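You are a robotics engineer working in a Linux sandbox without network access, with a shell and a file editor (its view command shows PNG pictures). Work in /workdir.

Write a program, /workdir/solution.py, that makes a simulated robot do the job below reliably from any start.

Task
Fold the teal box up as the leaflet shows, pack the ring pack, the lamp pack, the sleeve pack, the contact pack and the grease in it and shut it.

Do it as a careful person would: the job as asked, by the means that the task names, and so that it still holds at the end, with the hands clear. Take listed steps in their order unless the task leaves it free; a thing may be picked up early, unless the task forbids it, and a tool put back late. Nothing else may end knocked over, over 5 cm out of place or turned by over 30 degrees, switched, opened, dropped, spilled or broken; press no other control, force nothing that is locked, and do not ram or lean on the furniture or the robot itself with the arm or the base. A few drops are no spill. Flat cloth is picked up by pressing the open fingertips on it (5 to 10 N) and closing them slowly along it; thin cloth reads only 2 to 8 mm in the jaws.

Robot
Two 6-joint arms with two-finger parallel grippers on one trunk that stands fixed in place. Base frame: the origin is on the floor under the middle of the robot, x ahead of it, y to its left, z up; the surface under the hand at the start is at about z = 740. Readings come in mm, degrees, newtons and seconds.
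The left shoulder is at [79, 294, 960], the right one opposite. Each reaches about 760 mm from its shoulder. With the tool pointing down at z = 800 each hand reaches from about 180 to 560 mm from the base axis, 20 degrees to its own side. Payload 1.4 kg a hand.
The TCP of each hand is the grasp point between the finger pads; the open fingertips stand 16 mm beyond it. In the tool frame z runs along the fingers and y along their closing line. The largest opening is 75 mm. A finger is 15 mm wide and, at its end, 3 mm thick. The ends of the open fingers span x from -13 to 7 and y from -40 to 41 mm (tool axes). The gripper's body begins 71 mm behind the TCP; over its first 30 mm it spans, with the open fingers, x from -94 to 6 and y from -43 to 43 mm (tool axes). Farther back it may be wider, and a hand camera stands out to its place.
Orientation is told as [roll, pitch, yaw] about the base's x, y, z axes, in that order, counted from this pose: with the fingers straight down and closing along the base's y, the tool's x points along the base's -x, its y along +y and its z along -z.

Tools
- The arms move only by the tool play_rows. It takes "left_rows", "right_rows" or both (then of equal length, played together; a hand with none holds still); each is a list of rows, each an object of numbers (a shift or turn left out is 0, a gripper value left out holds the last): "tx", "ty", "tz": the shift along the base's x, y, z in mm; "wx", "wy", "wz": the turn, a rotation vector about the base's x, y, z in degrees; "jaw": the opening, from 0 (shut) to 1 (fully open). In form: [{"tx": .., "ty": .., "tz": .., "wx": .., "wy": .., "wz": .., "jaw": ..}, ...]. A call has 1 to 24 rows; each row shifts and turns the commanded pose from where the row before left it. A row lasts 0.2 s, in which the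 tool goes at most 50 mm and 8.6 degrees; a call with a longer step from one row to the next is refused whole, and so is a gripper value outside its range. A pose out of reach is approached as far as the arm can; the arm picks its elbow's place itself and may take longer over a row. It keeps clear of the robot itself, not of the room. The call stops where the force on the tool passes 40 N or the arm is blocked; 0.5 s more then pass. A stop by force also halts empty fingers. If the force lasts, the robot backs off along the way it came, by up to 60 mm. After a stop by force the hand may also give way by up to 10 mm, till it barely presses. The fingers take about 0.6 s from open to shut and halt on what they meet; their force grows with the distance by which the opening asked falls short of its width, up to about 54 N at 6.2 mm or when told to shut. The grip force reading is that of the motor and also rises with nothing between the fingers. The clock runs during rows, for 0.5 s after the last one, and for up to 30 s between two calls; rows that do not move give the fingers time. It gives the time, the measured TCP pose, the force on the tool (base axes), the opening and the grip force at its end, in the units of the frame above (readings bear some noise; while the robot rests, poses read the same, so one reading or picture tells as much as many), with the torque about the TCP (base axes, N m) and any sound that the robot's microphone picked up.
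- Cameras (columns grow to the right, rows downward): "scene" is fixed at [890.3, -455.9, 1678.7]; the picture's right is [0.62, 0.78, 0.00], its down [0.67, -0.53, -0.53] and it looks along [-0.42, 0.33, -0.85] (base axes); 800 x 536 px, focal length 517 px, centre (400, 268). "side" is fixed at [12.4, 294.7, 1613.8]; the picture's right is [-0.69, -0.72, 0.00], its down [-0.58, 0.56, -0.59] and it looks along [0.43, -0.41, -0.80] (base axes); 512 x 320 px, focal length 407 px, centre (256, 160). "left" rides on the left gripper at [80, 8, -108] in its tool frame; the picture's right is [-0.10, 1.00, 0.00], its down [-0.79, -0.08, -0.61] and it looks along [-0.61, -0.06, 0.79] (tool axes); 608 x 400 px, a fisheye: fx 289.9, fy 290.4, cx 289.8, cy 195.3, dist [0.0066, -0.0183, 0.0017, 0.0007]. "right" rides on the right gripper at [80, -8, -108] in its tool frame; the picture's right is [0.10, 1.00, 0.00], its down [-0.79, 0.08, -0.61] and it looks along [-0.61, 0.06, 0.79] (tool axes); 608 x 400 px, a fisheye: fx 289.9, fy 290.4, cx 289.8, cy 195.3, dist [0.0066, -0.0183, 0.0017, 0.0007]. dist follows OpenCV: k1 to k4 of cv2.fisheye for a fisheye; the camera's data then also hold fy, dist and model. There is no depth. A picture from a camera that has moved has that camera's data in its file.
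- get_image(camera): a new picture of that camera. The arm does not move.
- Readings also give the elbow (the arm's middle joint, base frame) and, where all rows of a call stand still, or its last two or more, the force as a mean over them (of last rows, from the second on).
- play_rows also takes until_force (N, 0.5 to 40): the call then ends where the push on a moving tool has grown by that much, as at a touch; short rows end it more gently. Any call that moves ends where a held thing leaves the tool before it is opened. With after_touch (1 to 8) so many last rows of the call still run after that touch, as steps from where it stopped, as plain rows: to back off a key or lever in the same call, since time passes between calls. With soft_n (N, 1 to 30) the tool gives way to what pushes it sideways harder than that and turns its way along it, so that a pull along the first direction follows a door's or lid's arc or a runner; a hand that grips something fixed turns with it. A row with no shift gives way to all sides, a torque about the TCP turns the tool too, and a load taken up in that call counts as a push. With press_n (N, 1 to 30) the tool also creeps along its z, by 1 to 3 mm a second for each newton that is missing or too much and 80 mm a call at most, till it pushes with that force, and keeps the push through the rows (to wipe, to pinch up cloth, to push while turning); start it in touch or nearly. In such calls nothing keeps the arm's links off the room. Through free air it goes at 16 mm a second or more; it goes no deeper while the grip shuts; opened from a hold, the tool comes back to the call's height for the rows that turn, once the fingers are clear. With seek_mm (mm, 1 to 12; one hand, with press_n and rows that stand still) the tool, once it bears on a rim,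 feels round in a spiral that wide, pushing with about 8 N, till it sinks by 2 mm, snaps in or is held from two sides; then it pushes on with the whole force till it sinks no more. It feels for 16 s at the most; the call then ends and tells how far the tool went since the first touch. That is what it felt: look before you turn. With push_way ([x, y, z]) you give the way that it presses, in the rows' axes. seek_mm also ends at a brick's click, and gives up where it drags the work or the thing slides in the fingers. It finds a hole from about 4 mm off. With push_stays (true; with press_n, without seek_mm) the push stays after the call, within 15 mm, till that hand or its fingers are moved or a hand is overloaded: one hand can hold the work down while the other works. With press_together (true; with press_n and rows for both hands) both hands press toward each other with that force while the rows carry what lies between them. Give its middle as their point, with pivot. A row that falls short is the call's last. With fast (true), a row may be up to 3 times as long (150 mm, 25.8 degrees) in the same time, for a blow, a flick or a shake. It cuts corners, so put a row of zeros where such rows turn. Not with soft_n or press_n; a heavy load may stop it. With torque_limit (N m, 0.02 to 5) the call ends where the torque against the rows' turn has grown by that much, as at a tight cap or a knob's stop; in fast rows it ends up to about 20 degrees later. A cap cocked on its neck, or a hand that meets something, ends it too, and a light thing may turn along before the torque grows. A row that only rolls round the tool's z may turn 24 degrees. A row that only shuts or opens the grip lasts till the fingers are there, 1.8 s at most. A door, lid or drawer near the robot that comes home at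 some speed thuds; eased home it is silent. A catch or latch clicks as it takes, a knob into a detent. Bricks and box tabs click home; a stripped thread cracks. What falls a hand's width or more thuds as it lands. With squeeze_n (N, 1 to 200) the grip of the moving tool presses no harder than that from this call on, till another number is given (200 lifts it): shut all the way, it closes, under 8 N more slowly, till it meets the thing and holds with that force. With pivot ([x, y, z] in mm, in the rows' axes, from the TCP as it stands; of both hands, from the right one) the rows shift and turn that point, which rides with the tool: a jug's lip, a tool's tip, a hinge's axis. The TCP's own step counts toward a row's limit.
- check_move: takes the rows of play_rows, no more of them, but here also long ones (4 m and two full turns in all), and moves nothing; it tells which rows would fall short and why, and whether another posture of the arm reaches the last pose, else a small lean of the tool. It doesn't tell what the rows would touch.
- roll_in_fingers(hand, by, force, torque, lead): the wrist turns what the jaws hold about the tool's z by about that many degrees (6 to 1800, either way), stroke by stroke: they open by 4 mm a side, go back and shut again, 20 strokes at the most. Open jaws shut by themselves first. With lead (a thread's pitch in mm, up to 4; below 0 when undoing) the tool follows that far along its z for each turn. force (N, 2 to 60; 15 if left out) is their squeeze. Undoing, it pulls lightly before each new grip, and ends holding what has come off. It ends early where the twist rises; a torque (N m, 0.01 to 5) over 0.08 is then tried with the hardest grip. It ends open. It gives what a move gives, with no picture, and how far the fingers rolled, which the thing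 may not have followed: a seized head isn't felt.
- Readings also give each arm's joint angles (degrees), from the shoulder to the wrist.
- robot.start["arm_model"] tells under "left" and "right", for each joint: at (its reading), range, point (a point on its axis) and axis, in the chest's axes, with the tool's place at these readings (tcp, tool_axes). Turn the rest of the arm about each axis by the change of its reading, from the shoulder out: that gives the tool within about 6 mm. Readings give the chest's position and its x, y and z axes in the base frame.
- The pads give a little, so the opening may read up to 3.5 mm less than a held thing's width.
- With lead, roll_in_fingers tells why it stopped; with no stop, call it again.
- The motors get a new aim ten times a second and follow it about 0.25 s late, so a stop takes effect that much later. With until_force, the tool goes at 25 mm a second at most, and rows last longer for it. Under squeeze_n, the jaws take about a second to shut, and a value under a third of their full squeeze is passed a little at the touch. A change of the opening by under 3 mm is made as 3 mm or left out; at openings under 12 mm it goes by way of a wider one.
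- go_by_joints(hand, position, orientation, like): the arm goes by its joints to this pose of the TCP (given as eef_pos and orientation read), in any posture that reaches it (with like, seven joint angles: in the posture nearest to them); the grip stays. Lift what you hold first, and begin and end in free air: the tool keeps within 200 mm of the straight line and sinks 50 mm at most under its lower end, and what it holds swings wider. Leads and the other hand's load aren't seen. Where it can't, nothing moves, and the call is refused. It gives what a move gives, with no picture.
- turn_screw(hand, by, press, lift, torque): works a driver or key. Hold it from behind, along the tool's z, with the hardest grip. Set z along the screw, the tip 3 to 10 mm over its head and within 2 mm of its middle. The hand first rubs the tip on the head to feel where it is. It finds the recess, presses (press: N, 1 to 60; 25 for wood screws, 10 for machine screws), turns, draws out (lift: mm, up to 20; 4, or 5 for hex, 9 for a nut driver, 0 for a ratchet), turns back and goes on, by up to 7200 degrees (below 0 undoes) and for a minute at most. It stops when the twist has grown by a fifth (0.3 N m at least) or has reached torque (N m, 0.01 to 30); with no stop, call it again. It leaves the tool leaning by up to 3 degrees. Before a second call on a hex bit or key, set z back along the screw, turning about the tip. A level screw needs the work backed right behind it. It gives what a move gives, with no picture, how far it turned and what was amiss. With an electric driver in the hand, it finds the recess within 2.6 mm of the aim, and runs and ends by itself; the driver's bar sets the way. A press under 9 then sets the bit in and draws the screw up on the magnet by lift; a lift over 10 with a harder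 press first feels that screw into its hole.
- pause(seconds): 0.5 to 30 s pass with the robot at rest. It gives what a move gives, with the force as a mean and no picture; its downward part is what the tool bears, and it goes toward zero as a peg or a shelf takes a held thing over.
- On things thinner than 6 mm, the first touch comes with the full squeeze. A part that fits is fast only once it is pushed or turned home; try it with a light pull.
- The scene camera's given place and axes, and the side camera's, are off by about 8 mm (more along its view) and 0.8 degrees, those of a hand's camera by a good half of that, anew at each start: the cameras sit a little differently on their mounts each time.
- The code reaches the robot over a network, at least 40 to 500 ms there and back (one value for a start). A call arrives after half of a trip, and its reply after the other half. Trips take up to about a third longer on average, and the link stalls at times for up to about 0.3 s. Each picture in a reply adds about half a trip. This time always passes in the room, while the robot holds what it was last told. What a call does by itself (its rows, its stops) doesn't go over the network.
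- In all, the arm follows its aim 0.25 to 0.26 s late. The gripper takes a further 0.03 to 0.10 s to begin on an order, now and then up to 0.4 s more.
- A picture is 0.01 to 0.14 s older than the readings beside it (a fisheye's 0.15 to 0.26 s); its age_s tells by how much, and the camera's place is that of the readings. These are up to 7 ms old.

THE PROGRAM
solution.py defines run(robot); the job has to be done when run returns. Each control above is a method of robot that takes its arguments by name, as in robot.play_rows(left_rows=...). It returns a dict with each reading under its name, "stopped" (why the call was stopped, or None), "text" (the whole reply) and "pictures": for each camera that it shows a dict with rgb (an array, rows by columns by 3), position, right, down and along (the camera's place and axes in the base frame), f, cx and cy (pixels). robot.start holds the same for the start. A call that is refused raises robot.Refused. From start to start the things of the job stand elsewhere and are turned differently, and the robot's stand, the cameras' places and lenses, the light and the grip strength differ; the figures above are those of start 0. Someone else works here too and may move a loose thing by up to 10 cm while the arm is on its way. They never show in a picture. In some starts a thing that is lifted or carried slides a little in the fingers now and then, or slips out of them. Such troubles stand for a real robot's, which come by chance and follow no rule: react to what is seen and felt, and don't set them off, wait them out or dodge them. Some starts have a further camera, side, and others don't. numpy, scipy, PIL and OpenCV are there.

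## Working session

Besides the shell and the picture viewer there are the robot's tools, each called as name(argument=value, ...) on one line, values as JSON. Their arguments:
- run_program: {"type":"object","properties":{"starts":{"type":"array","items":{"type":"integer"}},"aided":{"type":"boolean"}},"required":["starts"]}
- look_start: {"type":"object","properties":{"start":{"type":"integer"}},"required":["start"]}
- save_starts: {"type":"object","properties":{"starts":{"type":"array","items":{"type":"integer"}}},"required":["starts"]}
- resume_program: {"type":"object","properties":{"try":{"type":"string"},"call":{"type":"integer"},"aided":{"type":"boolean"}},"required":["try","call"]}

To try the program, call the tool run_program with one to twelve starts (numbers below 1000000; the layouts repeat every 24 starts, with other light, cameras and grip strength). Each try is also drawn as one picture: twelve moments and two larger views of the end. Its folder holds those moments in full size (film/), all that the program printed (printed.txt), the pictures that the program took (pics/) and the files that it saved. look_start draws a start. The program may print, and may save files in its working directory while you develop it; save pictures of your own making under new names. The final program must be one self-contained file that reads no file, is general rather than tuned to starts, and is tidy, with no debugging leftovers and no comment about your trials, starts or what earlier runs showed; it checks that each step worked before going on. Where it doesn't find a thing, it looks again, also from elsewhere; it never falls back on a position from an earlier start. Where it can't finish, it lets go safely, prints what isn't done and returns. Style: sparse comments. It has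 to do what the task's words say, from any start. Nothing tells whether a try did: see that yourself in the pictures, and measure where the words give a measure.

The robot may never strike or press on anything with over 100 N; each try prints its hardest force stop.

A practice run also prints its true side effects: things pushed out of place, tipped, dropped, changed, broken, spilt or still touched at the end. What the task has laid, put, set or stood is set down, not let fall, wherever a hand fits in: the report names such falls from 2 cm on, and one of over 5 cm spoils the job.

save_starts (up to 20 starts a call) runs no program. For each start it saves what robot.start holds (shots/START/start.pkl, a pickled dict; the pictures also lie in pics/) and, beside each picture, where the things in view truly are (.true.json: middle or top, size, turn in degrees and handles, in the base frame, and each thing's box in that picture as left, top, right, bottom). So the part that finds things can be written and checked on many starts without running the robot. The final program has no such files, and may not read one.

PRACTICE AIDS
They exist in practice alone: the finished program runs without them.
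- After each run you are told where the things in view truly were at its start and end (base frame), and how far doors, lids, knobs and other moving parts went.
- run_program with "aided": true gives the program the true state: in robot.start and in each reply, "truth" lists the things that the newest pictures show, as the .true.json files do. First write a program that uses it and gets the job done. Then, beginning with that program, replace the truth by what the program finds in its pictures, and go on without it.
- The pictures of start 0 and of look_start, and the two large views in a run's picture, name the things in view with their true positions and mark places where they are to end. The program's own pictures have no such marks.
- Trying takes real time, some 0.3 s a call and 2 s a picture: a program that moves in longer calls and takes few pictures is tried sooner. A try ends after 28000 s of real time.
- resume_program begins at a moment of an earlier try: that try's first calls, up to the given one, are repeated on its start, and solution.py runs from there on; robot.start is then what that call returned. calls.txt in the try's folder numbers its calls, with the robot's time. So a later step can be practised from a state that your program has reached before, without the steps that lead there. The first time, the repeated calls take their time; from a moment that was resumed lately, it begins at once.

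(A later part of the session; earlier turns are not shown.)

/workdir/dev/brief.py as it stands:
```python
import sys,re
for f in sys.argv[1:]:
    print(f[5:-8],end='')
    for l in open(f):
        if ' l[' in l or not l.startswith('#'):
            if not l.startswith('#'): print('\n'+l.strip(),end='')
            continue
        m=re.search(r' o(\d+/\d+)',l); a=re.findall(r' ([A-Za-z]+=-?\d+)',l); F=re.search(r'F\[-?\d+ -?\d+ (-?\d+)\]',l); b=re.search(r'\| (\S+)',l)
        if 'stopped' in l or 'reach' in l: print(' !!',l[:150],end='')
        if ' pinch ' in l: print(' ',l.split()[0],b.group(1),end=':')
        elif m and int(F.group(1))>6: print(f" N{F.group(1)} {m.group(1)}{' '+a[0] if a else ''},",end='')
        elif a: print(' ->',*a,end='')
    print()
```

run_program(starts=[56,80,104], aided=true)

```text
start 56: the program ran to its end; ended at 153 s after 68 calls; force stops 0; side effects: none; picture: runs/029_start56/film.png
truly, at the start (base frame, mm): teal box middle [505.0, 21.0, 741.0], turned 161.0 degrees; ring pack middle [612.0, 309.0, 750.0], turned -54.0 degrees; teal box inside top [505.0, 19.0, 743.0], turned 161.0 degrees; lamp pack middle [536.0, 373.0, 751.0], turned -38.0 degrees; sleeve pack middle [393.0, 244.0, 750.0], turned -137.0 degrees; contact pack middle [462.0, 310.0, 749.0], turned 155.0 degrees; grease middle [301.0, 219.0, 750.0], turned -89.0 degrees; teal box right back ear middle [347.0, -43.0, 741.0], turned to 0.0 degrees (shut 90.0, open 0.0); teal box right side middle [384.0, 63.0, 741.0], turned to 0.0 degrees (shut 90.0, open 0.0); teal box right lid wing middle [320.0, -152.0, 741.0], turned to 0.0 degrees (shut 90.0, open 0.0); teal box right front ear middle [422.0, 169.0, 741.0], turned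 to -0.0 degrees (shut 90.0, open 0.0); green patch lead middle [287.0, 473.0, 743.0]; green patch plug middle [405.0, 439.0, 745.0], turned -78.0 degrees; teal box back wall middle [468.0, -86.0, 741.0], turned to -0.0 degrees (shut 90.0, open 0.0); teal box lid middle [432.0, -188.0, 741.0], turned to 0.0 degrees (shut 90.0, open 0.0); teal box front wall middle [543.0, 128.0, 741.0], turned to -0.0 degrees (shut 90.0, open 0.0)
truly, at the end (base frame, mm): teal box middle [396.0, -164.0, 742.0], turned 147.0 degrees; ring pack middle [612.0, 309.0, 750.0], turned -54.0 degrees; teal box inside top [396.0, -165.0, 743.0], turned 147.0 degrees; lamp pack middle [536.0, 373.0, 751.0], turned -38.0 degrees; sleeve pack middle [393.0, 244.0, 750.0], turned -137.0 degrees; contact pack middle [462.0, 310.0, 749.0], turned 155.0 degrees; grease middle [301.0, 219.0, 750.0], turned -89.0 degrees; teal box right front ear middle [351.0, 1.0, 744.0], turned to 0.1 degrees (shut 90.0, open 0.0); teal box right side middle [289.0, -93.0, 744.0], turned to 5.5 degrees (shut 90.0, open 0.0); teal box front wall middle [458.0, -69.0, 742.0], turned to 0.0 degrees (shut 90.0, open 0.0); teal box wall top middle [475.0, -44.0, 742.0], turned to -0.0 degrees (shut 90.0, open 0.0); teal box inner wall middle [491.0, -19.0, 742.0], turned to 0.0 degrees (shut 90.0, open 0.0); teal box right back ear middle [228.0, -188.0, 744.0], turned to -0.1 degrees (shut 90.0, open 0.0); teal box back wall middle [335.0, -258.0, 742.0], turned to 0.0 degrees (shut 90.0, open 0.0); green patch plug middle [405.0, 439.0, 745.0], turned -78.0 degrees; green patch lead middle [287.0, 473.0, 743.0]
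truly, parts that move: teal box right back ear turns from 90 (shut) to 0 (open) degrees: 0 at the start, -0.1 to 0 on the way, -0.1 at the end; teal box right side turns from 90 (shut) to 0 (open) degrees: 0 at the start, 0 to 16.9 on the way, 5.5 at the end; teal box right lid wing turns from 90 (shut) to 0 (open) degrees: 0 at the start, 0 to 0.1 on the way, 0.1 at the end; teal box right front ear turns from 90 (shut) to 0 (open) degrees: -0 at the start, -0 to 0.1 on the way, 0.1 at the end; teal box back wall turns from 90 (shut) to 0 (open) degrees: -0 at the start, -0 to 0.1 on the way, 0 at the end; teal box lid turns from 90 (shut) to 0 (open) degrees: 0 at the start, -0.1 to 0 on the way, -0.1 at the end; teal box front wall turns from 90 (shut) to 0 (open) degrees: -0 at the start, -0 to 0.1 on the way, 0 at the end; teal box left back ear turns from 90 (shut) to 0 (open) degrees: 0 at the start, 0 to 0 on the way, 0 at the end

start 80: the program ran to its end; ended at 143 s after 58 calls; force stops 1, the hardest at 40 N; side effects: kitbox is still touched; picture: runs/029_start80/film.png
truly, at the start (base frame, mm): teal box middle [505.0, 21.0, 741.0], turned 161.0 degrees; ring pack middle [612.0, 309.0, 750.0], turned -54.0 degrees; teal box inside top [505.0, 19.0, 743.0], turned 161.0 degrees; lamp pack middle [536.0, 373.0, 751.0], turned -38.0 degrees; sleeve pack middle [393.0, 244.0, 750.0], turned -137.0 degrees; contact pack middle [462.0, 310.0, 749.0], turned 155.0 degrees; grease middle [301.0, 219.0, 750.0], turned -89.0 degrees; teal box right back ear middle [347.0, -43.0, 741.0], turned to 0.0 degrees (shut 90.0, open 0.0); teal box right side middle [384.0, 63.0, 741.0], turned to 0.0 degrees (shut 90.0, open 0.0);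 teal box right lid wing middle [320.0, -152.0, 741.0], turned to 0.0 degrees (shut 90.0, open 0.0); teal box back wall middle [468.0, -86.0, 741.0], turned to -0.0 degrees (shut 90.0, open 0.0); teal box right front ear middle [422.0, 169.0, 741.0], turned to -0.0 degrees (shut 90.0, open 0.0); teal box lid middle [432.0, -188.0, 741.0], turned to 0.0 degrees (shut 90.0, open 0.0); green patch lead middle [287.0, 473.0, 743.0]; green patch plug middle [405.0, 439.0, 745.0], turned -78.0 degrees; teal box front wall middle [543.0, 128.0, 741.0], turned to -0.0 degrees (shut 90.0, open 0.0)
truly, at the end (base frame, mm): teal box middle [407.0, -167.0, 742.0], turned 148.0 degrees; ring pack middle [612.0, 309.0, 750.0], turned -54.0 degrees; teal box inside top [406.0, -169.0, 743.0], turned 148.0 degrees; lamp pack middle [536.0, 373.0, 751.0], turned -38.0 degrees; sleeve pack middle [393.0, 244.0, 750.0], turned -137.0 degrees; contact pack middle [462.0, 310.0, 749.0], turned 155.0 degrees; grease middle [301.0, 219.0, 750.0], turned -89.0 degrees; teal box right side middle [298.0, -99.0, 743.0], turned to 3.9 degrees (shut 90.0, open 0.0); teal box right front ear middle [359.0, -4.0, 743.0], turned to 0.1 degrees (shut 90.0, open 0.0); teal box front wall middle [467.0, -72.0, 742.0], turned to 0.2 degrees (shut 90.0, open 0.0); teal box wall top middle [483.0, -47.0, 742.0], turned to -0.1 degrees (shut 90.0, open 0.0); teal box right back ear middle [238.0, -194.0, 743.0], turned to -0.0 degrees (shut 90.0, open 0.0); teal box inner wall middle [499.0, -22.0, 742.0], turned to 0.0 degrees (shut 90.0, open 0.0); teal box back wall middle [346.0, -263.0, 742.0], turned to 0.0 degrees (shut 90.0, open 0.0); green patch plug middle [405.0, 439.0, 745.0], turned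 -78.0 degrees; teal box left side middle [500.0, -227.0, 767.0], turned to 69.6 degrees (shut 90.0, open 0.0)
truly, parts that move: teal box right back ear turns from 90 (shut) to 0 (open) degrees: 0 at the start, 0 to 0 on the way, -0 at the end; teal box right side turns from 90 (shut) to 0 (open) degrees: 0 at the start, 0 to 12.9 on the way, 3.9 at the end; teal box right lid wing turns from 90 (shut) to 0 (open) degrees: 0 at the start, 0 to 0.1 on the way, 0.1 at the end; teal box back wall turns from 90 (shut) to 0 (open) degrees: -0 at the start, -0 to 0.1 on the way, 0 at the end; teal box right front ear turns from 90 (shut) to 0 (open) degrees: -0 at the start, -0 to 0.1 on the way, 0.1 at the end; teal box lid turns from 90 (shut) to 0 (open) degrees: 0 at the start, -0.1 to 0 on the way, -0.1 at the end; teal box front wall turns from 90 (shut) to 0 (open) degrees: -0 at the start, -0 to 0.2 on the way, 0.2 at the end; teal box inner wall turns from 90 (shut) to 0 (open) degrees: -0 at the start, -0 to 0.1 on the way, 0 at the end

start 104: the program ran to its end; ended at 164 s after 61 calls; force stops 1, the hardest at 40 N; side effects: kitbox right side is still touched; picture: runs/029_start104/film.png
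truly, at the start (base frame, mm): teal box middle [505.0, 21.0, 741.0], turned 161.0 degrees; ring pack middle [612.0, 309.0, 750.0], turned -54.0 degrees; teal box inside top [505.0, 19.0, 743.0], turned 161.0 degrees; lamp pack middle [536.0, 373.0, 751.0], turned -38.0 degrees; sleeve pack middle [393.0, 244.0, 750.0], turned -137.0 degrees; contact pack middle [462.0, 310.0, 749.0], turned 155.0 degrees; grease middle [301.0, 219.0, 750.0], turned -89.0 degrees; teal box right back ear middle [347.0, -43.0, 741.0], turned to 0.0 degrees (shut 90.0, open 0.0); teal box right side middle [384.0, 63.0, 741.0], turned to 0.0 degrees (shut 90.0, open 0.0); teal box right lid wing middle [320.0, -152.0, 741.0], turned to 0.0 degrees (shut 90.0, open 0.0); green patch plug middle [405.0, 439.0, 745.0], turned -78.0 degrees; teal box right front ear middle [422.0, 169.0, 741.0], turned to -0.0 degrees (shut 90.0, open 0.0); teal box back wall middle [468.0, -86.0, 741.0], turned to -0.0 degrees (shut 90.0, open 0.0); green patch lead middle [287.0, 473.0, 743.0]; teal box lid middle [432.0, -188.0, 741.0], turned to 0.0 degrees (shut 90.0, open 0.0); green patch plug middle [382.0, 551.0, 745.0], turned -78.0 degrees
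truly, at the end (base frame, mm): teal box middle [427.0, -183.0, 742.0], turned 146.0 degrees; ring pack middle [612.0, 309.0, 750.0], turned -54.0 degrees; teal box inside top [426.0, -185.0, 743.0], turned 146.0 degrees; lamp pack middle [536.0, 373.0, 751.0], turned -38.0 degrees; sleeve pack middle [393.0, 244.0, 750.0], turned -137.0 degrees; contact pack middle [462.0, 310.0, 749.0], turned 155.0 degrees; grease middle [301.0, 219.0, 750.0], turned -89.0 degrees; teal box right side middle [322.0, -112.0, 750.0], turned to 18.1 degrees (shut 90.0, open 0.0); teal box right front ear middle [385.0, -19.0, 750.0], turned to 0.0 degrees (shut 90.0, open 0.0); teal box right back ear middle [259.0, -206.0, 750.0], turned to -0.0 degrees (shut 90.0, open 0.0); teal box front wall middle [491.0, -89.0, 742.0], turned to 0.1 degrees (shut 90.0, open 0.0); teal box wall top middle [507.0, -64.0, 742.0], turned to 0.1 degrees (shut 90.0, open 0.0); teal box back wall middle [364.0, -277.0, 742.0], turned to 0.0 degrees (shut 90.0, open 0.0); teal box inner wall middle [524.0, -40.0, 742.0], turned to 0.1 degrees (shut 90.0, open 0.0); green patch plug middle [405.0, 439.0, 745.0], turned -78.0 degrees; green patch lead middle [287.0, 473.0, 743.0]
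truly, parts that move: teal box right back ear turns from 90 (shut) to 0 (open) degrees: 0 at the start, 0 to 0 on the way, -0 at the end; teal box right side turns from 90 (shut) to 0 (open) degrees: 0 at the start, 0 to 40.7 on the way, 18.1 at the end; teal box right lid wing turns from 90 (shut) to 0 (open) degrees: 0 at the start, 0 to 0.1 on the way, 0.1 at the end; teal box right front ear turns from 90 (shut) to 0 (open) degrees: -0 at the start, -0 to -0 on the way, 0 at the end; teal box back wall turns from 90 (shut) to 0 (open) degrees: -0 at the start, -0 to 0.1 on the way, 0 at the end; teal box lid turns from 90 (shut) to 0 (open) degrees: 0 at the start, 0 to 0 on the way, -0 at the end; teal box inner wall turns from 90 (shut) to 0 (open) degrees: -0 at the start, -0 to 0.1 on the way, 0.1 at the end; teal box left back ear turns from 90 (shut) to 0 (open) degrees: 0 at the start, 0 to 0 on the way, 0 at the end
```

```bash
cd /workdir; python3 dev/brief.py runs/029*/out.txt
```

```text
029_start104
(90, 16, 0)  #5 447,-192,149: -> t=18 N22 71/7 t=25, N19 55/0 t=28, N14 52/0 t=30, N15 49/0 t=31, N12 49/0 t=33, -> t=37
(90, 12, 0)  #13 447,-191,148: -> t=41 N21 68/6 t=48, N19 66/12 t=50, N12 49/0 t=53, N13 48/0 t=54, N10 44/0 t=56, -> t=60
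(90, 12, 0)  #21 443,-188,148: N20 67/12 t=65, N18 66/8 t=67, N15 47/0 t=69, N15 42/0 t=71, N11 38/0 t=72, -> t=76
(90, 12, 0)  #28 440,-187,148: N22 66/9 t=81, N16 62/5 t=83, N15 55/7 t=85, N13 52/5 t=87, N14 46/12 t=89, -> t=92 L=18
(90, 4, 0)  #35 429,-181,148: N20 67/10 t=97, N20 63/7 t=100, N16 56/8 t=101, N13 48/11 t=104, N14 48/9 t=105, N16 48/9 t=108, -> t=111 L=28
(-90, 0, -8)  #43 418,-173,147: -> t=117 N24 72/6 t=123, N22 71/6 t=126, N20 55/0 t=128, N16 52/0 t=129, N12 48/0 t=131, -> t=134
(-90, 0, -8)  #51 420,-176,147: -> t=139 N23 72/8 t=146, N21 69/11 t=148, N21 65/7 t=150, N15 59/6 t=152, N12 48/0 t=153, -> t=157
(-90, 0, -8)  #59 425,-181,146: N16 68/14 t=162, !! #61 go t=164 stopped in row 4 (right hand): the force on the tool passed its limit at 40 N (the readings are from after the stop); the commanded pose  -> t=164 R=18
029_start56
(90, 12, 0)  #7 444,-191,149: -> t=21 N22 65/13 t=24, N20 65/8 t=25, N16 48/0 t=27, N14 44/0 t=29, N8 40/0 t=30, -> t=33
(90, 12, 0)  #15 438,-187,149: -> t=37 N19 64/6 t=40, N18 61/8 t=41, N12 49/11 t=43, N12 43/0 t=45, N10 40/0 t=46, -> t=49
(90, 0, 0)  #23 417,-175,149: N24 68/14 t=54, N21 67/8 t=56, N19 60/7 t=57, N15 48/0 t=59, N11 41/0 t=60, -> t=63
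(90, 0, 0)  #30 407,-169,149: N20 67/11 t=68, N20 63/8 t=70, N15 57/5 t=71, N12 48/13 t=73, N12 47/12 t=74, -> t=77 L=21
(90, 0, -4)  #37 398,-163,149: N21 68/10 t=82, N21 62/6 t=84, N18 56/6 t=85, N12 47/9 t=87, N12 47/7 t=88, N17 45/9 t=90, -> t=94 L=33
(-90, 0, -8)  #45 388,-154,148: -> t=98 N23 74/12 t=105, N22 73/8 t=106, N20 54/0 t=108, N17 54/0 t=110, N13 50/0 t=111, -> t=114
(-90, 0, -8)  #53 390,-156,148: -> t=118 N24 73/11 t=124, N22 73/7 t=126, N20 57/0 t=128, N16 53/0 t=129, N14 49/0 t=130, -> t=133
(-90, 0, -8)  #61 395,-162,147: -> t=138 N23 73/11 t=144, N24 72/7 t=146, N18 56/0 t=147, N16 53/0 t=148, N13 50/0 t=150, -> t=153
029_start80
(90, 12, 0)  #7 445,-193,148: -> t=22 N22 66/6 t=29, N20 63/11 t=31, N14 62/4 t=33, N13 46/0 t=34, N8 42/0 t=36, -> t=40
(90, 8, 0)  #15 438,-188,148: -> t=44 N20 64/5 t=47, N20 60/5 t=48, N14 57/4 t=50, N14 49/10 t=52, N12 49/9 t=53, -> t=56 L=18
(90, 4, 0)  #23 425,-180,148: N21 66/4 t=61, N22 60/9 t=63, N18 56/6 t=65, N14 50/0 t=66, N12 47/11 t=68, -> t=71 L=26
(90, 0, 0)  #30 417,-175,148: N21 64/10 t=76, N22 60/5 t=78, N18 53/7 t=80, N14 49/4 t=82, N10 45/5 t=83, N17 41/9 t=86, -> t=89 L=38
(90, 0, 0)  #38 406,-167,148: N21 60/2 t=94, N22 43/0 t=96, N19 40/0 t=97, N18 36/0 t=99, N13 30/0 t=101, N14 8/6 t=103, -> t=106 LBe=-1 LFe=-1 L=70
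(-90, 0, -8)  #46 405,-166,148: -> t=112 N22 71/10 t=119, N21 71/6 t=120, N22 51/0 t=122, N17 51/0 t=124, N12 47/0 t=126, -> t=129
(-90, 0, -8)  #54 406,-167,148: -> t=133 N24 73/8 t=140, N22 72/4 t=142, !! #58 go t=143 stopped in row 3 (right hand): the force on the tool passed its limit at 40 N (the readings are from after the stop); the commanded pose  -> t=143 R=4
```

```bash
cd /workdir; ls; ls src dev; wc -l src/* dev/*.py
```

```text
dev
geo.py
pics
runs
shots
solution.py
src
start0
view
dev:
__pycache__
aik.py
brief.py
build.py
cache
cal.pkl
cal.py
cal2.py
cal3.py
cal4.py
calib.py
clash.py
exp.py
flat.py
geom.py
kin.py
mont.py
reach.py
rect.npy
rect.py
rig.py
rig2.py
scan.py
stiff.py
stub.py
t.py
top.py
util.py

src:
a_core.py
f_fold.py
  247 src/a_core.py
  127 src/f_fold.py
   23 dev/aik.py
   13 dev/brief.py
   42 dev/build.py
   36 dev/cal.py
   56 dev/cal2.py
   60 dev/cal3.py
   29 dev/cal4.py
   41 dev/calib.py
   43 dev/clash.py
   97 dev/exp.py
   63 dev/flat.py
   87 dev/geom.py
   33 dev/kin.py
   15 dev/mont.py
   16 dev/reach.py
   26 dev/rect.py
   75 dev/rig.py
   51 dev/rig2.py
   20 dev/scan.py
   10 dev/stiff.py
    9 dev/stub.py
    3 dev/t.py
   14 dev/top.py
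   23 dev/util.py
 1259 total
```

```bash
cd /workdir; cat src/a_core.py
```

```text
import cv2
import numpy as np
from scipy import ndimage
from scipy.optimize import least_squares
from scipy.spatial.transform import Rotation

TABLE = 740.0
X, Y, Z = np.eye(3)
HANDS = ("left", "right")


class Trouble(Exception):
    """A step did not work."""


# ---------------------------------------------------------------- geometry

def vec(*a):
    return np.array(a, float)


def unit(v):
    return v / (np.linalg.norm(v) + 1e-12)


def turn(axis, deg):
    x, y, z = axis
    K = np.array([[0, -z, y], [z, 0, -x], [-y, x, 0]])
    a = np.radians(deg)
    return np.eye(3) + np.sin(a) * K + (1 - np.cos(a)) * K @ K


def rotvec(v):
    return turn(unit(v), np.linalg.norm(v))


def logrot(R):
    return Rotation.from_matrix(R).as_rotvec(degrees=True)


def heading(deg):
    return turn(Z, deg) @ X


def bearing(v):
    return np.degrees(np.arctan2(v[1], v[0]))


def wrap(deg):
    return (deg + 180) % 360 - 180


def tool(body, tilt=0, toward=0):
    """Fingers down, the gripper's body toward one bearing, the tips tilted toward another."""
    return turn(heading(toward - 90), tilt) @ turn(Z, body) @ np.diag([-1.0, 1, -1])


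# ---------------------------------------------------------------- arms

TIP = vec(0, 0, 16)
STIFFNESS = vec(80, 80, 80, 10, 10, 10)   # N m / rad
BENDING = vec(0, .07, .08, .4, .45, 0)    # degrees / N m that the readings miss
MOST_GIVE = 100.0                         # mm; much more counts as a blocked arm
REST = vec(0, 0, 90, 0, 90, 0)


class Arm:
    """Kinematics of one arm. errors: joint offsets, shift, camera shift, camera turn."""

    def __init__(self, name):
        self.name = name
        self.sign = s = 1 if name == "right" else -1
        self.base = vec(60, -300 * s, 960)
        self.points = self.base + [[0, 0, 0], [20, 0, 0], [20, 0, 264], [265, 0, 324], [339, 0, 324], [339, 0, 324]]
        self.axes = np.array([Z * s, Y, Y, Y, -Z * s, X * s])
        self.errors = np.zeros(15)
        self.views = []
        self.q = self.aim = None

    def chain(self, q):
        R, t, P, A = np.eye(3), np.zeros(3), [], []
        for point, axis, angle in zip(self.points, self.axes, q - REST):
            P.append(R @ point + t)
            A.append(R @ axis)
            R = R @ turn(axis, angle)
            t = P[-1] - R @ point
        return R @ (self.base + [505.3, 0, 280]) + t, R @ turn(Y, 90), np.array(P), np.array(A)

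    def fk(self, q):
        return self.chain(q)[:2]

    def ik(self, p, R):
        """Joint angles, and the room that is left to the nearest limit."""
        x, _, z = R.T
        wrist = p - 166.3 * z - 44 * x
        out = heading(bearing(wrist - self.base))
        pitch = np.arctan2(-z[2], z @ out)
        up = out * np.sin(pitch) + Z * np.cos(pitch)
        J = wrist - self.base - 74 * (out * np.cos(pitch) - Z * np.sin(pitch)) - 20 * out
        span = np.linalg.norm(J)
        a, b, d = 264, 252.2, min(span, 515)
        q2 = 90 - np.degrees(np.arctan2(J[2], J @ out) + np.arccos((a * a + d * d - b * b) / (2 * a * d)))
        q3 = 193.76 - np.degrees(np.arccos((a * a + b * b - d * d) / (2 * a * b)))
        q4 = np.degrees(pitch) - q2 - q3 + 90
        side = self.sign * np.degrees(np.arcsin(z @ np.cross(Z, out)))
        q6 = self.sign * np.degrees(np.arctan2(x @ np.cross(up, z), -x @ up))
        room = min((510 - span) / 2, 88 - abs(q4), 75 - abs(side), 118 - abs(q6), 150 - q3,
                   (p[0] + R[0] @ [80, 0, -108] - 190) / 3, (p[0] + R[0] @ [-94, 0, -90] - 165) / 3,
                   (wrist[0] - 180) / 3)
        return vec(self.sign * bearing(out), q2, q3, q4, 90 - side, q6), room

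    def sag(self, q):
        p, R, P, A = self.chain(q)
        loads = ((P[1:3].mean(0), 1.2, 1), (P[2:4].mean(0), 1.0, 2), (P[4], .5, 3), (p + R @ [-44, 0, -110], 1.0, 5))
        torque = sum(np.cross(at - P, -9.81e-3 * kg * Z) * (np.arange(6) <= last)[:, None] for at, kg, last in loads)
        return BENDING * (torque * A).sum(1)

    def shift(self, errors):
        q = vec(0, 20, 90, 70, 90, 0)
        return errors[6:9] + self.fk(q)[0] - self.fk(q + np.r_[0, 0, 0, errors[3:6]])[0]

    def true_pose(self, q):
        p, R = self.fk(q + self.errors[:6] + self.sag(q))
        return p + self.shift(self.errors), R

    def command(self, point, R, at=TIP, force=None):
        """Joint aim that puts the tool's point `at` on `point` while it pushes with `force`."""
        q = self.ik(point - R @ at - self.shift(self.errors), R)[0] - self.errors[:6]
        q = q - self.sag(q)
        if force is not None:
            p, R, P, A = self.chain(q)
            give = np.degrees(np.cross(A, p + R @ at - P) @ force / 1000 / STIFFNESS)
            q = q + give * min(1, MOST_GIVE / (np.linalg.norm(self.fk(q + give)[0] - p) + 1e-9))
        return q


class Way:
    """A waypoint: where the tool's point `at` goes, its axes, the opening in mm and the push."""

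    def __init__(self, point=None, R=None, jaw=None, force=None, at=None):
        self.point, self.R, self.jaw, self.force, self.at = point, R, jaw, force, at


class Motion:
    """Moves the hands along waypoints that are given in a frame on the table."""

    def __init__(self, robot):
        self.robot = robot
        self.arms = {h: Arm(h) for h in HANDS}
        self.origin, self.axes = vec(0, 0, TABLE), np.eye(3)
        self.read = {}
        self.take(robot.start)
        self.want = {}
        for h in HANDS:
            self.resync(h)

    def take(self, reply):
        self.read.update(reply)
        for h, arm in self.arms.items():
            if h + "_eef_pos" in reply:
                R = Rotation.from_euler("xyz", reply[h + "_orientation"], degrees=True).as_matrix() @ tool(0)
                arm.q = arm.ik(vec(*reply[h + "_eef_pos"]), R)[0]
        return reply

    def call(self, name, **args):
        return self.take(getattr(self.robot, name)(**args))

    def resync(self, h):
        arm = self.arms[h]
        arm.aim = arm.fk(arm.q)
        p, R = arm.true_pose(arm.q)
        self.want[h] = Way(p + R @ TIP, R, at=TIP)

    def world(self, p):
        return self.origin + self.axes @ p

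    def local(self, p):
        return (p - self.origin) @ self.axes

    def tip(self, h, at=TIP):
        p, R = self.arms[h].true_pose(self.arms[h].q)
        return self.local(p + R @ at)

    def room(self, h, point, R, at=TIP):
        R = self.axes @ R
        return self.arms[h].ik(self.world(point) - R @ at, R)[1]

    def resolve(self, h, way):
        """Fills what the waypoint leaves out from the one before, and gives the joint aim."""
        last = self.want[h]
        at = last.at if way.at is None else way.at
        point = last.point + last.R @ (at - last.at) if way.point is None else self.world(way.point)
        R = last.R if way.R is None else self.axes @ way.R
        force = None if way.force is None else self.axes @ way.force
        self.want[h] = Way(point, R, way.jaw, force, at)
        return self.arms[h].command(point, R, at, force)

    def move(self, step=45, **hands):
        """Straight lines, at most `step` mm a row."""
        paths = {}
        for h in HANDS:
            p, R = self.arms[h].aim
            for way in hands.pop(h, ()):
                p1, R1 = self.arms[h].fk(self.resolve(h, way))
                w = logrot(R1 @ R.T)
                n = int(max(np.linalg.norm(p1 - p) / step, np.linalg.norm(w) / 8)) + 1
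                paths.setdefault(h, []).extend(
                    (p + (p1 - p) * k / n, rotvec(w * k / n) @ R, way.jaw) for k in range(1, n + 1))
                p, R = p1, R1
        return self.play(paths, **hands)

    def fly(self, **hands):
        """Through free air, by the joints."""
        paths = {}
        for h, ways in hands.items():
            arm = self.arms[h]
            q = arm.ik(*arm.aim)[0]
            for way in ways:
                q1 = self.resolve(h, way)
                for n in range(1, 80):
                    poses = [arm.fk(q + (q1 - q) * k / n) for k in range(n + 1)]
                    if all(np.linalg.norm(a[0] - b[0]) < 48 and np.trace(a[1] @ b[1].T) > 2.9785
                           for a, b in zip(poses, poses[1:])):
                        break
                paths.setdefault(h, []).extend((*pose, way.jaw) for pose in poses[1:])
                q = q1
        return self.play(paths)

    def play(self, paths, **options):
        for first in range(0, max(map(len, paths.values())), 24):
            parts = {h: path[first:first + 24] for h, path in paths.items() if len(path) > first}
            args = {}
            for h, part in parts.items():
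                arm, rows = self.arms[h], []
                for p, R, jaw in part:
                    step = np.r_[p - arm.aim[0], logrot(R @ arm.aim[1].T)]
                    rows.append(dict(zip(("tx", "ty", "tz", "wx", "wy", "wz"), np.round(step, 4).tolist())))
                    if jaw is not None:
                        rows[-1]["jaw"] = float(np.clip(jaw / 75, 0, 1))
                    arm.aim = p, R
                args[h + "_rows"] = rows + [{"tx": 0.0}] * (max(map(len, parts.values())) - len(rows))
            reply = self.call("play_rows", **args, **options)
            if reply["stopped"] or "out of reach" in reply["text"]:
                for h in parts:
                    self.resync(h)
                return False
        return True
```

```bash
cd /workdir; cat src/f_fold.py; cat dev/stub.py; cat dev/build.py; cat solution.py
```

```text
# ---------------------------------------------------------------- folding

HULL = np.array([(x, y, -71) for x in (-94, 6) for y in (-43, 43)] + [(102, y, z) for y in (-26, 26) for z in (-90, -130)])
SIDES = {1: "right side", -1: "left side"}


def finger(side, jaw):
    return TIP + Y * side * jaw / 2


def landing(p, R=None):
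    return [Way(p + Z * 14, R), Way(p + Z * 7), Way(p + Z), Way(p - Z * 4)]


def astride(out, body, roll, pitch):
    """Jaws closing along bearing `out`; roll lifts the outer finger, pitch leans along the crease."""
    return turn(heading(out - 90), roll) @ tool(out + body, pitch, out + 90)


class Folder(Motion):
    def go(self, **args):
        if not self.move(**args):
            raise Trouble("a move was stopped")

    def radial(self, h, p):
        d = (self.world(p) - self.arms[h].base) @ self.axes
        return bearing(d), np.hypot(d[0], d[1])

    def lean(self, h, p, body=0):
        a, r = self.radial(h, p)
        return tool(a + body, np.clip((r - 350) / 6.5, -8, 42), a)

    def ease(self, h, way):
        """Room of a waypoint to the joints' limits and to the table."""
        arm, R, p = self.arms[h], self.axes @ way.R, self.world(way.point)
        aim = arm.fk(arm.command(p, R, way.at, None if way.force is None else self.axes @ way.force))
        tcp = p - R @ way.at
        return min(arm.ik(*aim)[1], arm.ik(tcp, R)[1] - 3, (HULL @ R[2]).min() + tcp[2] - TABLE - 12)

    def park(self, *hands):
        self.fly(**{h: [Way(self.local(vec(330, -330 * self.arms[h].sign, 920)),
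                            self.axes.T @ tool(20 * self.arms[h].sign), at=TIP)] for h in hands})

    def offset(self, goal, yaw):
        return self.local(vec(*goal, TABLE)), wrap(yaw - bearing(self.axes[:, 0]))

    def drag(self, points, shift, spin, press=9, gain=1.25):
        """Slides the flat blank under the fingertips."""
        n = int(np.linalg.norm(shift) / 20 + abs(spin) / 5) + 2
        self.fly(**{h: [Way(p + Z * 50, self.lean(h, p), 0, at=TIP)] for h, p in points.items()})
        ways = {}
        for h, p in points.items():
            P = [turn(Z, spin * gain * k / n) @ p + shift * gain * k / n for k in range(n + 1)]
            ways[h] = landing(p) + [Way(p, force=-Z * press)]
            ways[h] += [Way(b, self.lean(h, b), force=unit(b - a) * (.4 * press + 1.5) - Z * press) for a, b in zip(P, P[1:])]
            ways[h] += [Way(force=-Z * press), Way(), Way(P[-1] + Z * 25), Way(P[-1] + Z * 70)]
        self.go(**ways)

    def plan_pinch(self, h, hinges, out, gap, top):
        best = (-np.inf,)
        for hinge in hinges:
            for body in (90, -90):
                def room(pitch, *stages):
                    return min(20, *(self.ease(h, Way(hinge - heading(out) * gap, astride(out, body, roll, pitch), None,
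                                                      -Z * press, finger(np.sign(body), jaw)))
                                     for roll, jaw, press in stages)) - .4 * abs(pitch)
                low = max((room(p, (-7, 75, 0), (15, 70, 20)), p) for p in range(-24, 25, 4))
                high = max((room(p, (top, 60, 14), (top, 10, 14)) - .1 * abs(p - low[1]), p) for p in range(-24, 25, 4))
                best = max(best, (min(low[0], high[0] + 5), tuple(hinge), body, low[1], high[1]))
        return best

    def pinch(self, h, hinges, out, length, angle, top=42):
        """One fingertip holds the panel down while the other takes the flap's edge up and over."""
        reach = length * np.cos(np.radians(angle))
        gap = min(68 - reach, 45)
        _, hinge, body, low, high = self.plan_pinch(h, hinges, out, gap, top)
        u = heading(out)
        pin = hinge - u * gap + Z * 1.5
        flat = angle < 8
        first = -5 if flat else 1

        def way(roll, span, jaw, press=None):
            press = np.interp(roll, (15, top), (self.N, 15)) if press is None else press
            push = u * np.interp(roll, (10, 35), (self.push, 0)) * press
            R = astride(out, body, roll, np.interp(roll, (15, top), (low, high)))
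            return Way(pin, R, jaw, -Z * press - push, finger(np.sign(body), span))

        inner, outer = finger(np.sign(body), 75), finger(-np.sign(body), 75)
        if flat:
            p = hinge + u * (length + 9) - Z * 1.5
            self.fly(**{h: [Way(p + Z * 80, astride(out, body, -8, low), 75, at=outer)]})
            self.go(**{h: landing(p) + [Way(p - u * k, force=-Z * 3 - u * 2) for k in (0, 7, 14, 21)]})
            pin = self.tip(h, inner) * [1, 1, 0] + Z * 3
            gap = 75 - length
            self.go(**{h: [way(-6, 75, 75, 6), way(first, 75, 75), way(first, 75, 62)]}, step=25, squeeze_n=self.S)
        else:
            self.fly(**{h: [Way(pin + Z * 80, way(first, 75, 75).R, 75, at=inner)]})
            self.go(**{h: landing(pin) + [way(first, 75, 75, 8), way(first, 75, 75), way(first, gap + reach, gap + reach - 8)]},
                    step=25, squeeze_n=self.S)
        span, rate = min(self.read[h + "_opening"], gap + reach + 4), .2 if flat else .35
        rolls = np.linspace(first, top, 17)[1:]
        for part in np.split(rolls, 4):
            self.go(**{h: [way(a, span - (a - first) * rate, span - 14 - (a - first) * rate) for a in part]})
        if angle > 18:
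            self.go(**{h: [way(top, w, w) for w in np.linspace(self.read[h + "_opening"], 6, 8)]}, squeeze_n=14)
        self.go(**{h: [way(top, w, w, 10) for w in np.linspace(self.read[h + "_opening"], 75, 4)[1:]]
                   + [way(a, 75, 75, 8) for a in np.linspace(top, 5, 6)[1:]] + [Way(pin), Way(pin + Z * 25), Way(pin + Z * 90)]})

    def hold(self, h, p, R, press=20):
        self.fly(**{h: [Way(p + Z * 80, R, 0, at=TIP)]})
        self.go(**{h: landing(p) + [Way(p, force=-Z * press)]}, step=20)

    def stroke(self, hinge, out, length, start, end, body, pitch, preload=5.5):
        """Waypoints for the pad of one open finger that takes a flap's edge up and lays the flap over."""
        u, at = heading(out), finger(-np.sign(body), 75)
        R = astride(out, body, -5, pitch)
        ways = []
        for a in np.arange(start, end + 1, 5.0):
            c, s = np.cos(np.radians(a)), np.sin(np.radians(a))
            if a <= 85:
                z = np.clip(length * (s - np.sin(np.radians(start))), 0, 29)
                p, force = u * (length * c + 1.5 * s) + Z * z, -u * preload + Z * np.interp(a, (0, 15, 45, 70), (0, 1.5, 1, 0))
            else:
                normal = Z * c - u * s
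                p, force = (u * c + Z * s) * 28 - normal * 1.5, normal * 5
            ways.append(Way(hinge + p - Z * 1.5 * (a <= 85), R, 75, force, at))
        return ways
import sys; sys.path.insert(0,'/workdir/dev')
import build; exec(build.source('af'))
G=build.logged(Folder,globals())
def bring(g,goal,yaw):
    for i in range(3):
        g.true_frame(); d,a=g.offset(goal,yaw)
        if np.linalg.norm(d)<15 and abs(a)<4: break
        g.drag({'left':vec(70,-170,3),'right':vec(-50,130,3)},d,a)
    g.park('left')
"""dev: exec the src parts into one namespace and add logging"""
import glob,os,re,sys,pickle,time
def source(parts=None):
    return '\n\n'.join(open(f).read() for f in sorted(glob.glob('/workdir/src/[a-z]_*.py')) if parts is None or os.path.basename(f)[0] in parts)
SHORT={'right front ear':'RFe','left front ear':'LFe','right back ear':'RBe','left back ear':'LBe','right side':'R','left side':'L','front wall':'F','wall top':'T','inner wall':'I','back wall':'B','lid':'Lid','right lid wing':'Rw','left lid wing':'Lw','lid flap':'Flap'}
def logged(Base,ns):
    import numpy as np
    np.set_printoptions(precision=1,suppress=True,linewidth=200)
    class G(Base):
        def __init__(s,robot):
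            sys.stdout=open('out.txt','w',buffering=1); s.no=int(re.search(r'start(\d+)',os.getcwd()).group(1)); s.T={}; s.n=0; s.log=[]; s.pics=[]; s.seen=[]; s.tag=''; s.moved=[]
            if 'left_eef_pos' not in robot.start: robot.start=dict(robot.start,**robot.pause(seconds=.5)); s.n+=1
            super().__init__(robot)
        def cached_cal(s):
            f=f'/workdir/dev/cache/cal{s.no}.pkl'
            for h,x in pickle.load(open(f,'rb')).items(): s.arms[h].errors=x; s.resync(h)
        def take(s,r):
            if 'truth' in r: s.seen=[t['name'] for t in r['truth']]
            for t in r.get('truth',[]): s.T[t['name']]=t
            s.log.append({k:v for k,v in r.items() if k!='pictures'})
            return super().take(r)
        def call(s,name,**a):
            r=super().call(name,**a); s.n+=1
            if name=='get_image':
                s.pics.append(dict(r['pictures'][a['camera']],cam=a['camera'],n=s.n,q={h:m.q for h,m in s.arms.items()},errors={h:m.errors for h,m in s.arms.items()},T=dict(s.T),seen=list(s.seen),tag=s.tag))
            ex=[l for l in r['text'].split('\n') if l and not re.match(r'(time|left_|right_|chest|left joints|right joints|stopped|taken)',l)]
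            hs=[h for h in s.arms if h+'_rows' in a]
            fn=[f.function for f in __import__('inspect').stack()[1:6] if f.function not in('play','move','fly','call')][:1]
            o=f"#{s.n} {fn[0] if fn else ''} {s.tag} t={s.read['time']:.0f} {r.get('stopped') or ''} {ex or ''}" if name!='get_image' else f"#{s.n} pic {a['camera']}"
            for h in hs:
                w=s.want[h]; t=s.tip(h,w.at); o+=f" {h[0]}{t.round().astype(int)} e{(t-s.local(w.point)).round().astype(int)} F{(s.read[h+'_ft_force']@s.axes).round().astype(int)} o{s.read[h+'_opening']:.0f}/{s.read[h+'_finger_force']:.0f}"
            b=s.T.get('teal box')
            if b: o+=f" | {b['centre'][0]:.0f},{b['centre'][1]:.0f},{b['yaw']%360:.0f}"+(f" t{b['tilt']} z{b['centre'][2]:.0f}" if b['tilt'] or b['centre'][2]>742 else '')+' '
            now={SHORT.get(n[9:],n[9:]):round(s.T[n]['now']) for n in sorted(s.seen) if 'now' in s.T[n]}
            old=s.__dict__.setdefault('old',{}); o+=' '.join(f"{k}={v}" for k,v in now.items() if v!=old.get(k,0)); old.update(now)
            print(re.sub(r' +',' ',o).replace('[ ','['),flush=True); s.tag=''
            return r
        def true_frame(s):
            b=s.T['teal box']; s.origin=ns['vec'](*b['centre'][:2],740); s.axes=ns['turn'](ns['Z'],b['yaw'])
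        def now(s,name): return s.T.get('teal box '+name,{}).get('now',0)
        def save(s): pickle.dump((s.log,s.pics),open('log.pkl','wb'))
    return G
exec(open('/workdir/dev/stub.py').read())
def run(robot):
    g=G(robot); g.cached_cal(); g.N=24; g.push=.1; g.S={80:6.5,56:9.5,104:8}[g.no]
    try:
        bring(g,(440,-200),150)
        for s in(-1,1):
            for i in range(5):
                g.true_frame(); a=g.now(SIDES[s])
                if a>78 or (i==3 and a<8): break
                H=[vec(101.5*s,y,1.5) for y in ((0,28,55) if s<0 else (-55,-28))]; print(g.plan_pinch('right',H,90-90*s,15,42)[2:])
                g.pinch('right',H,90-90*s,53.5,a)
    except Trouble: pass
    finally: g.save()
```

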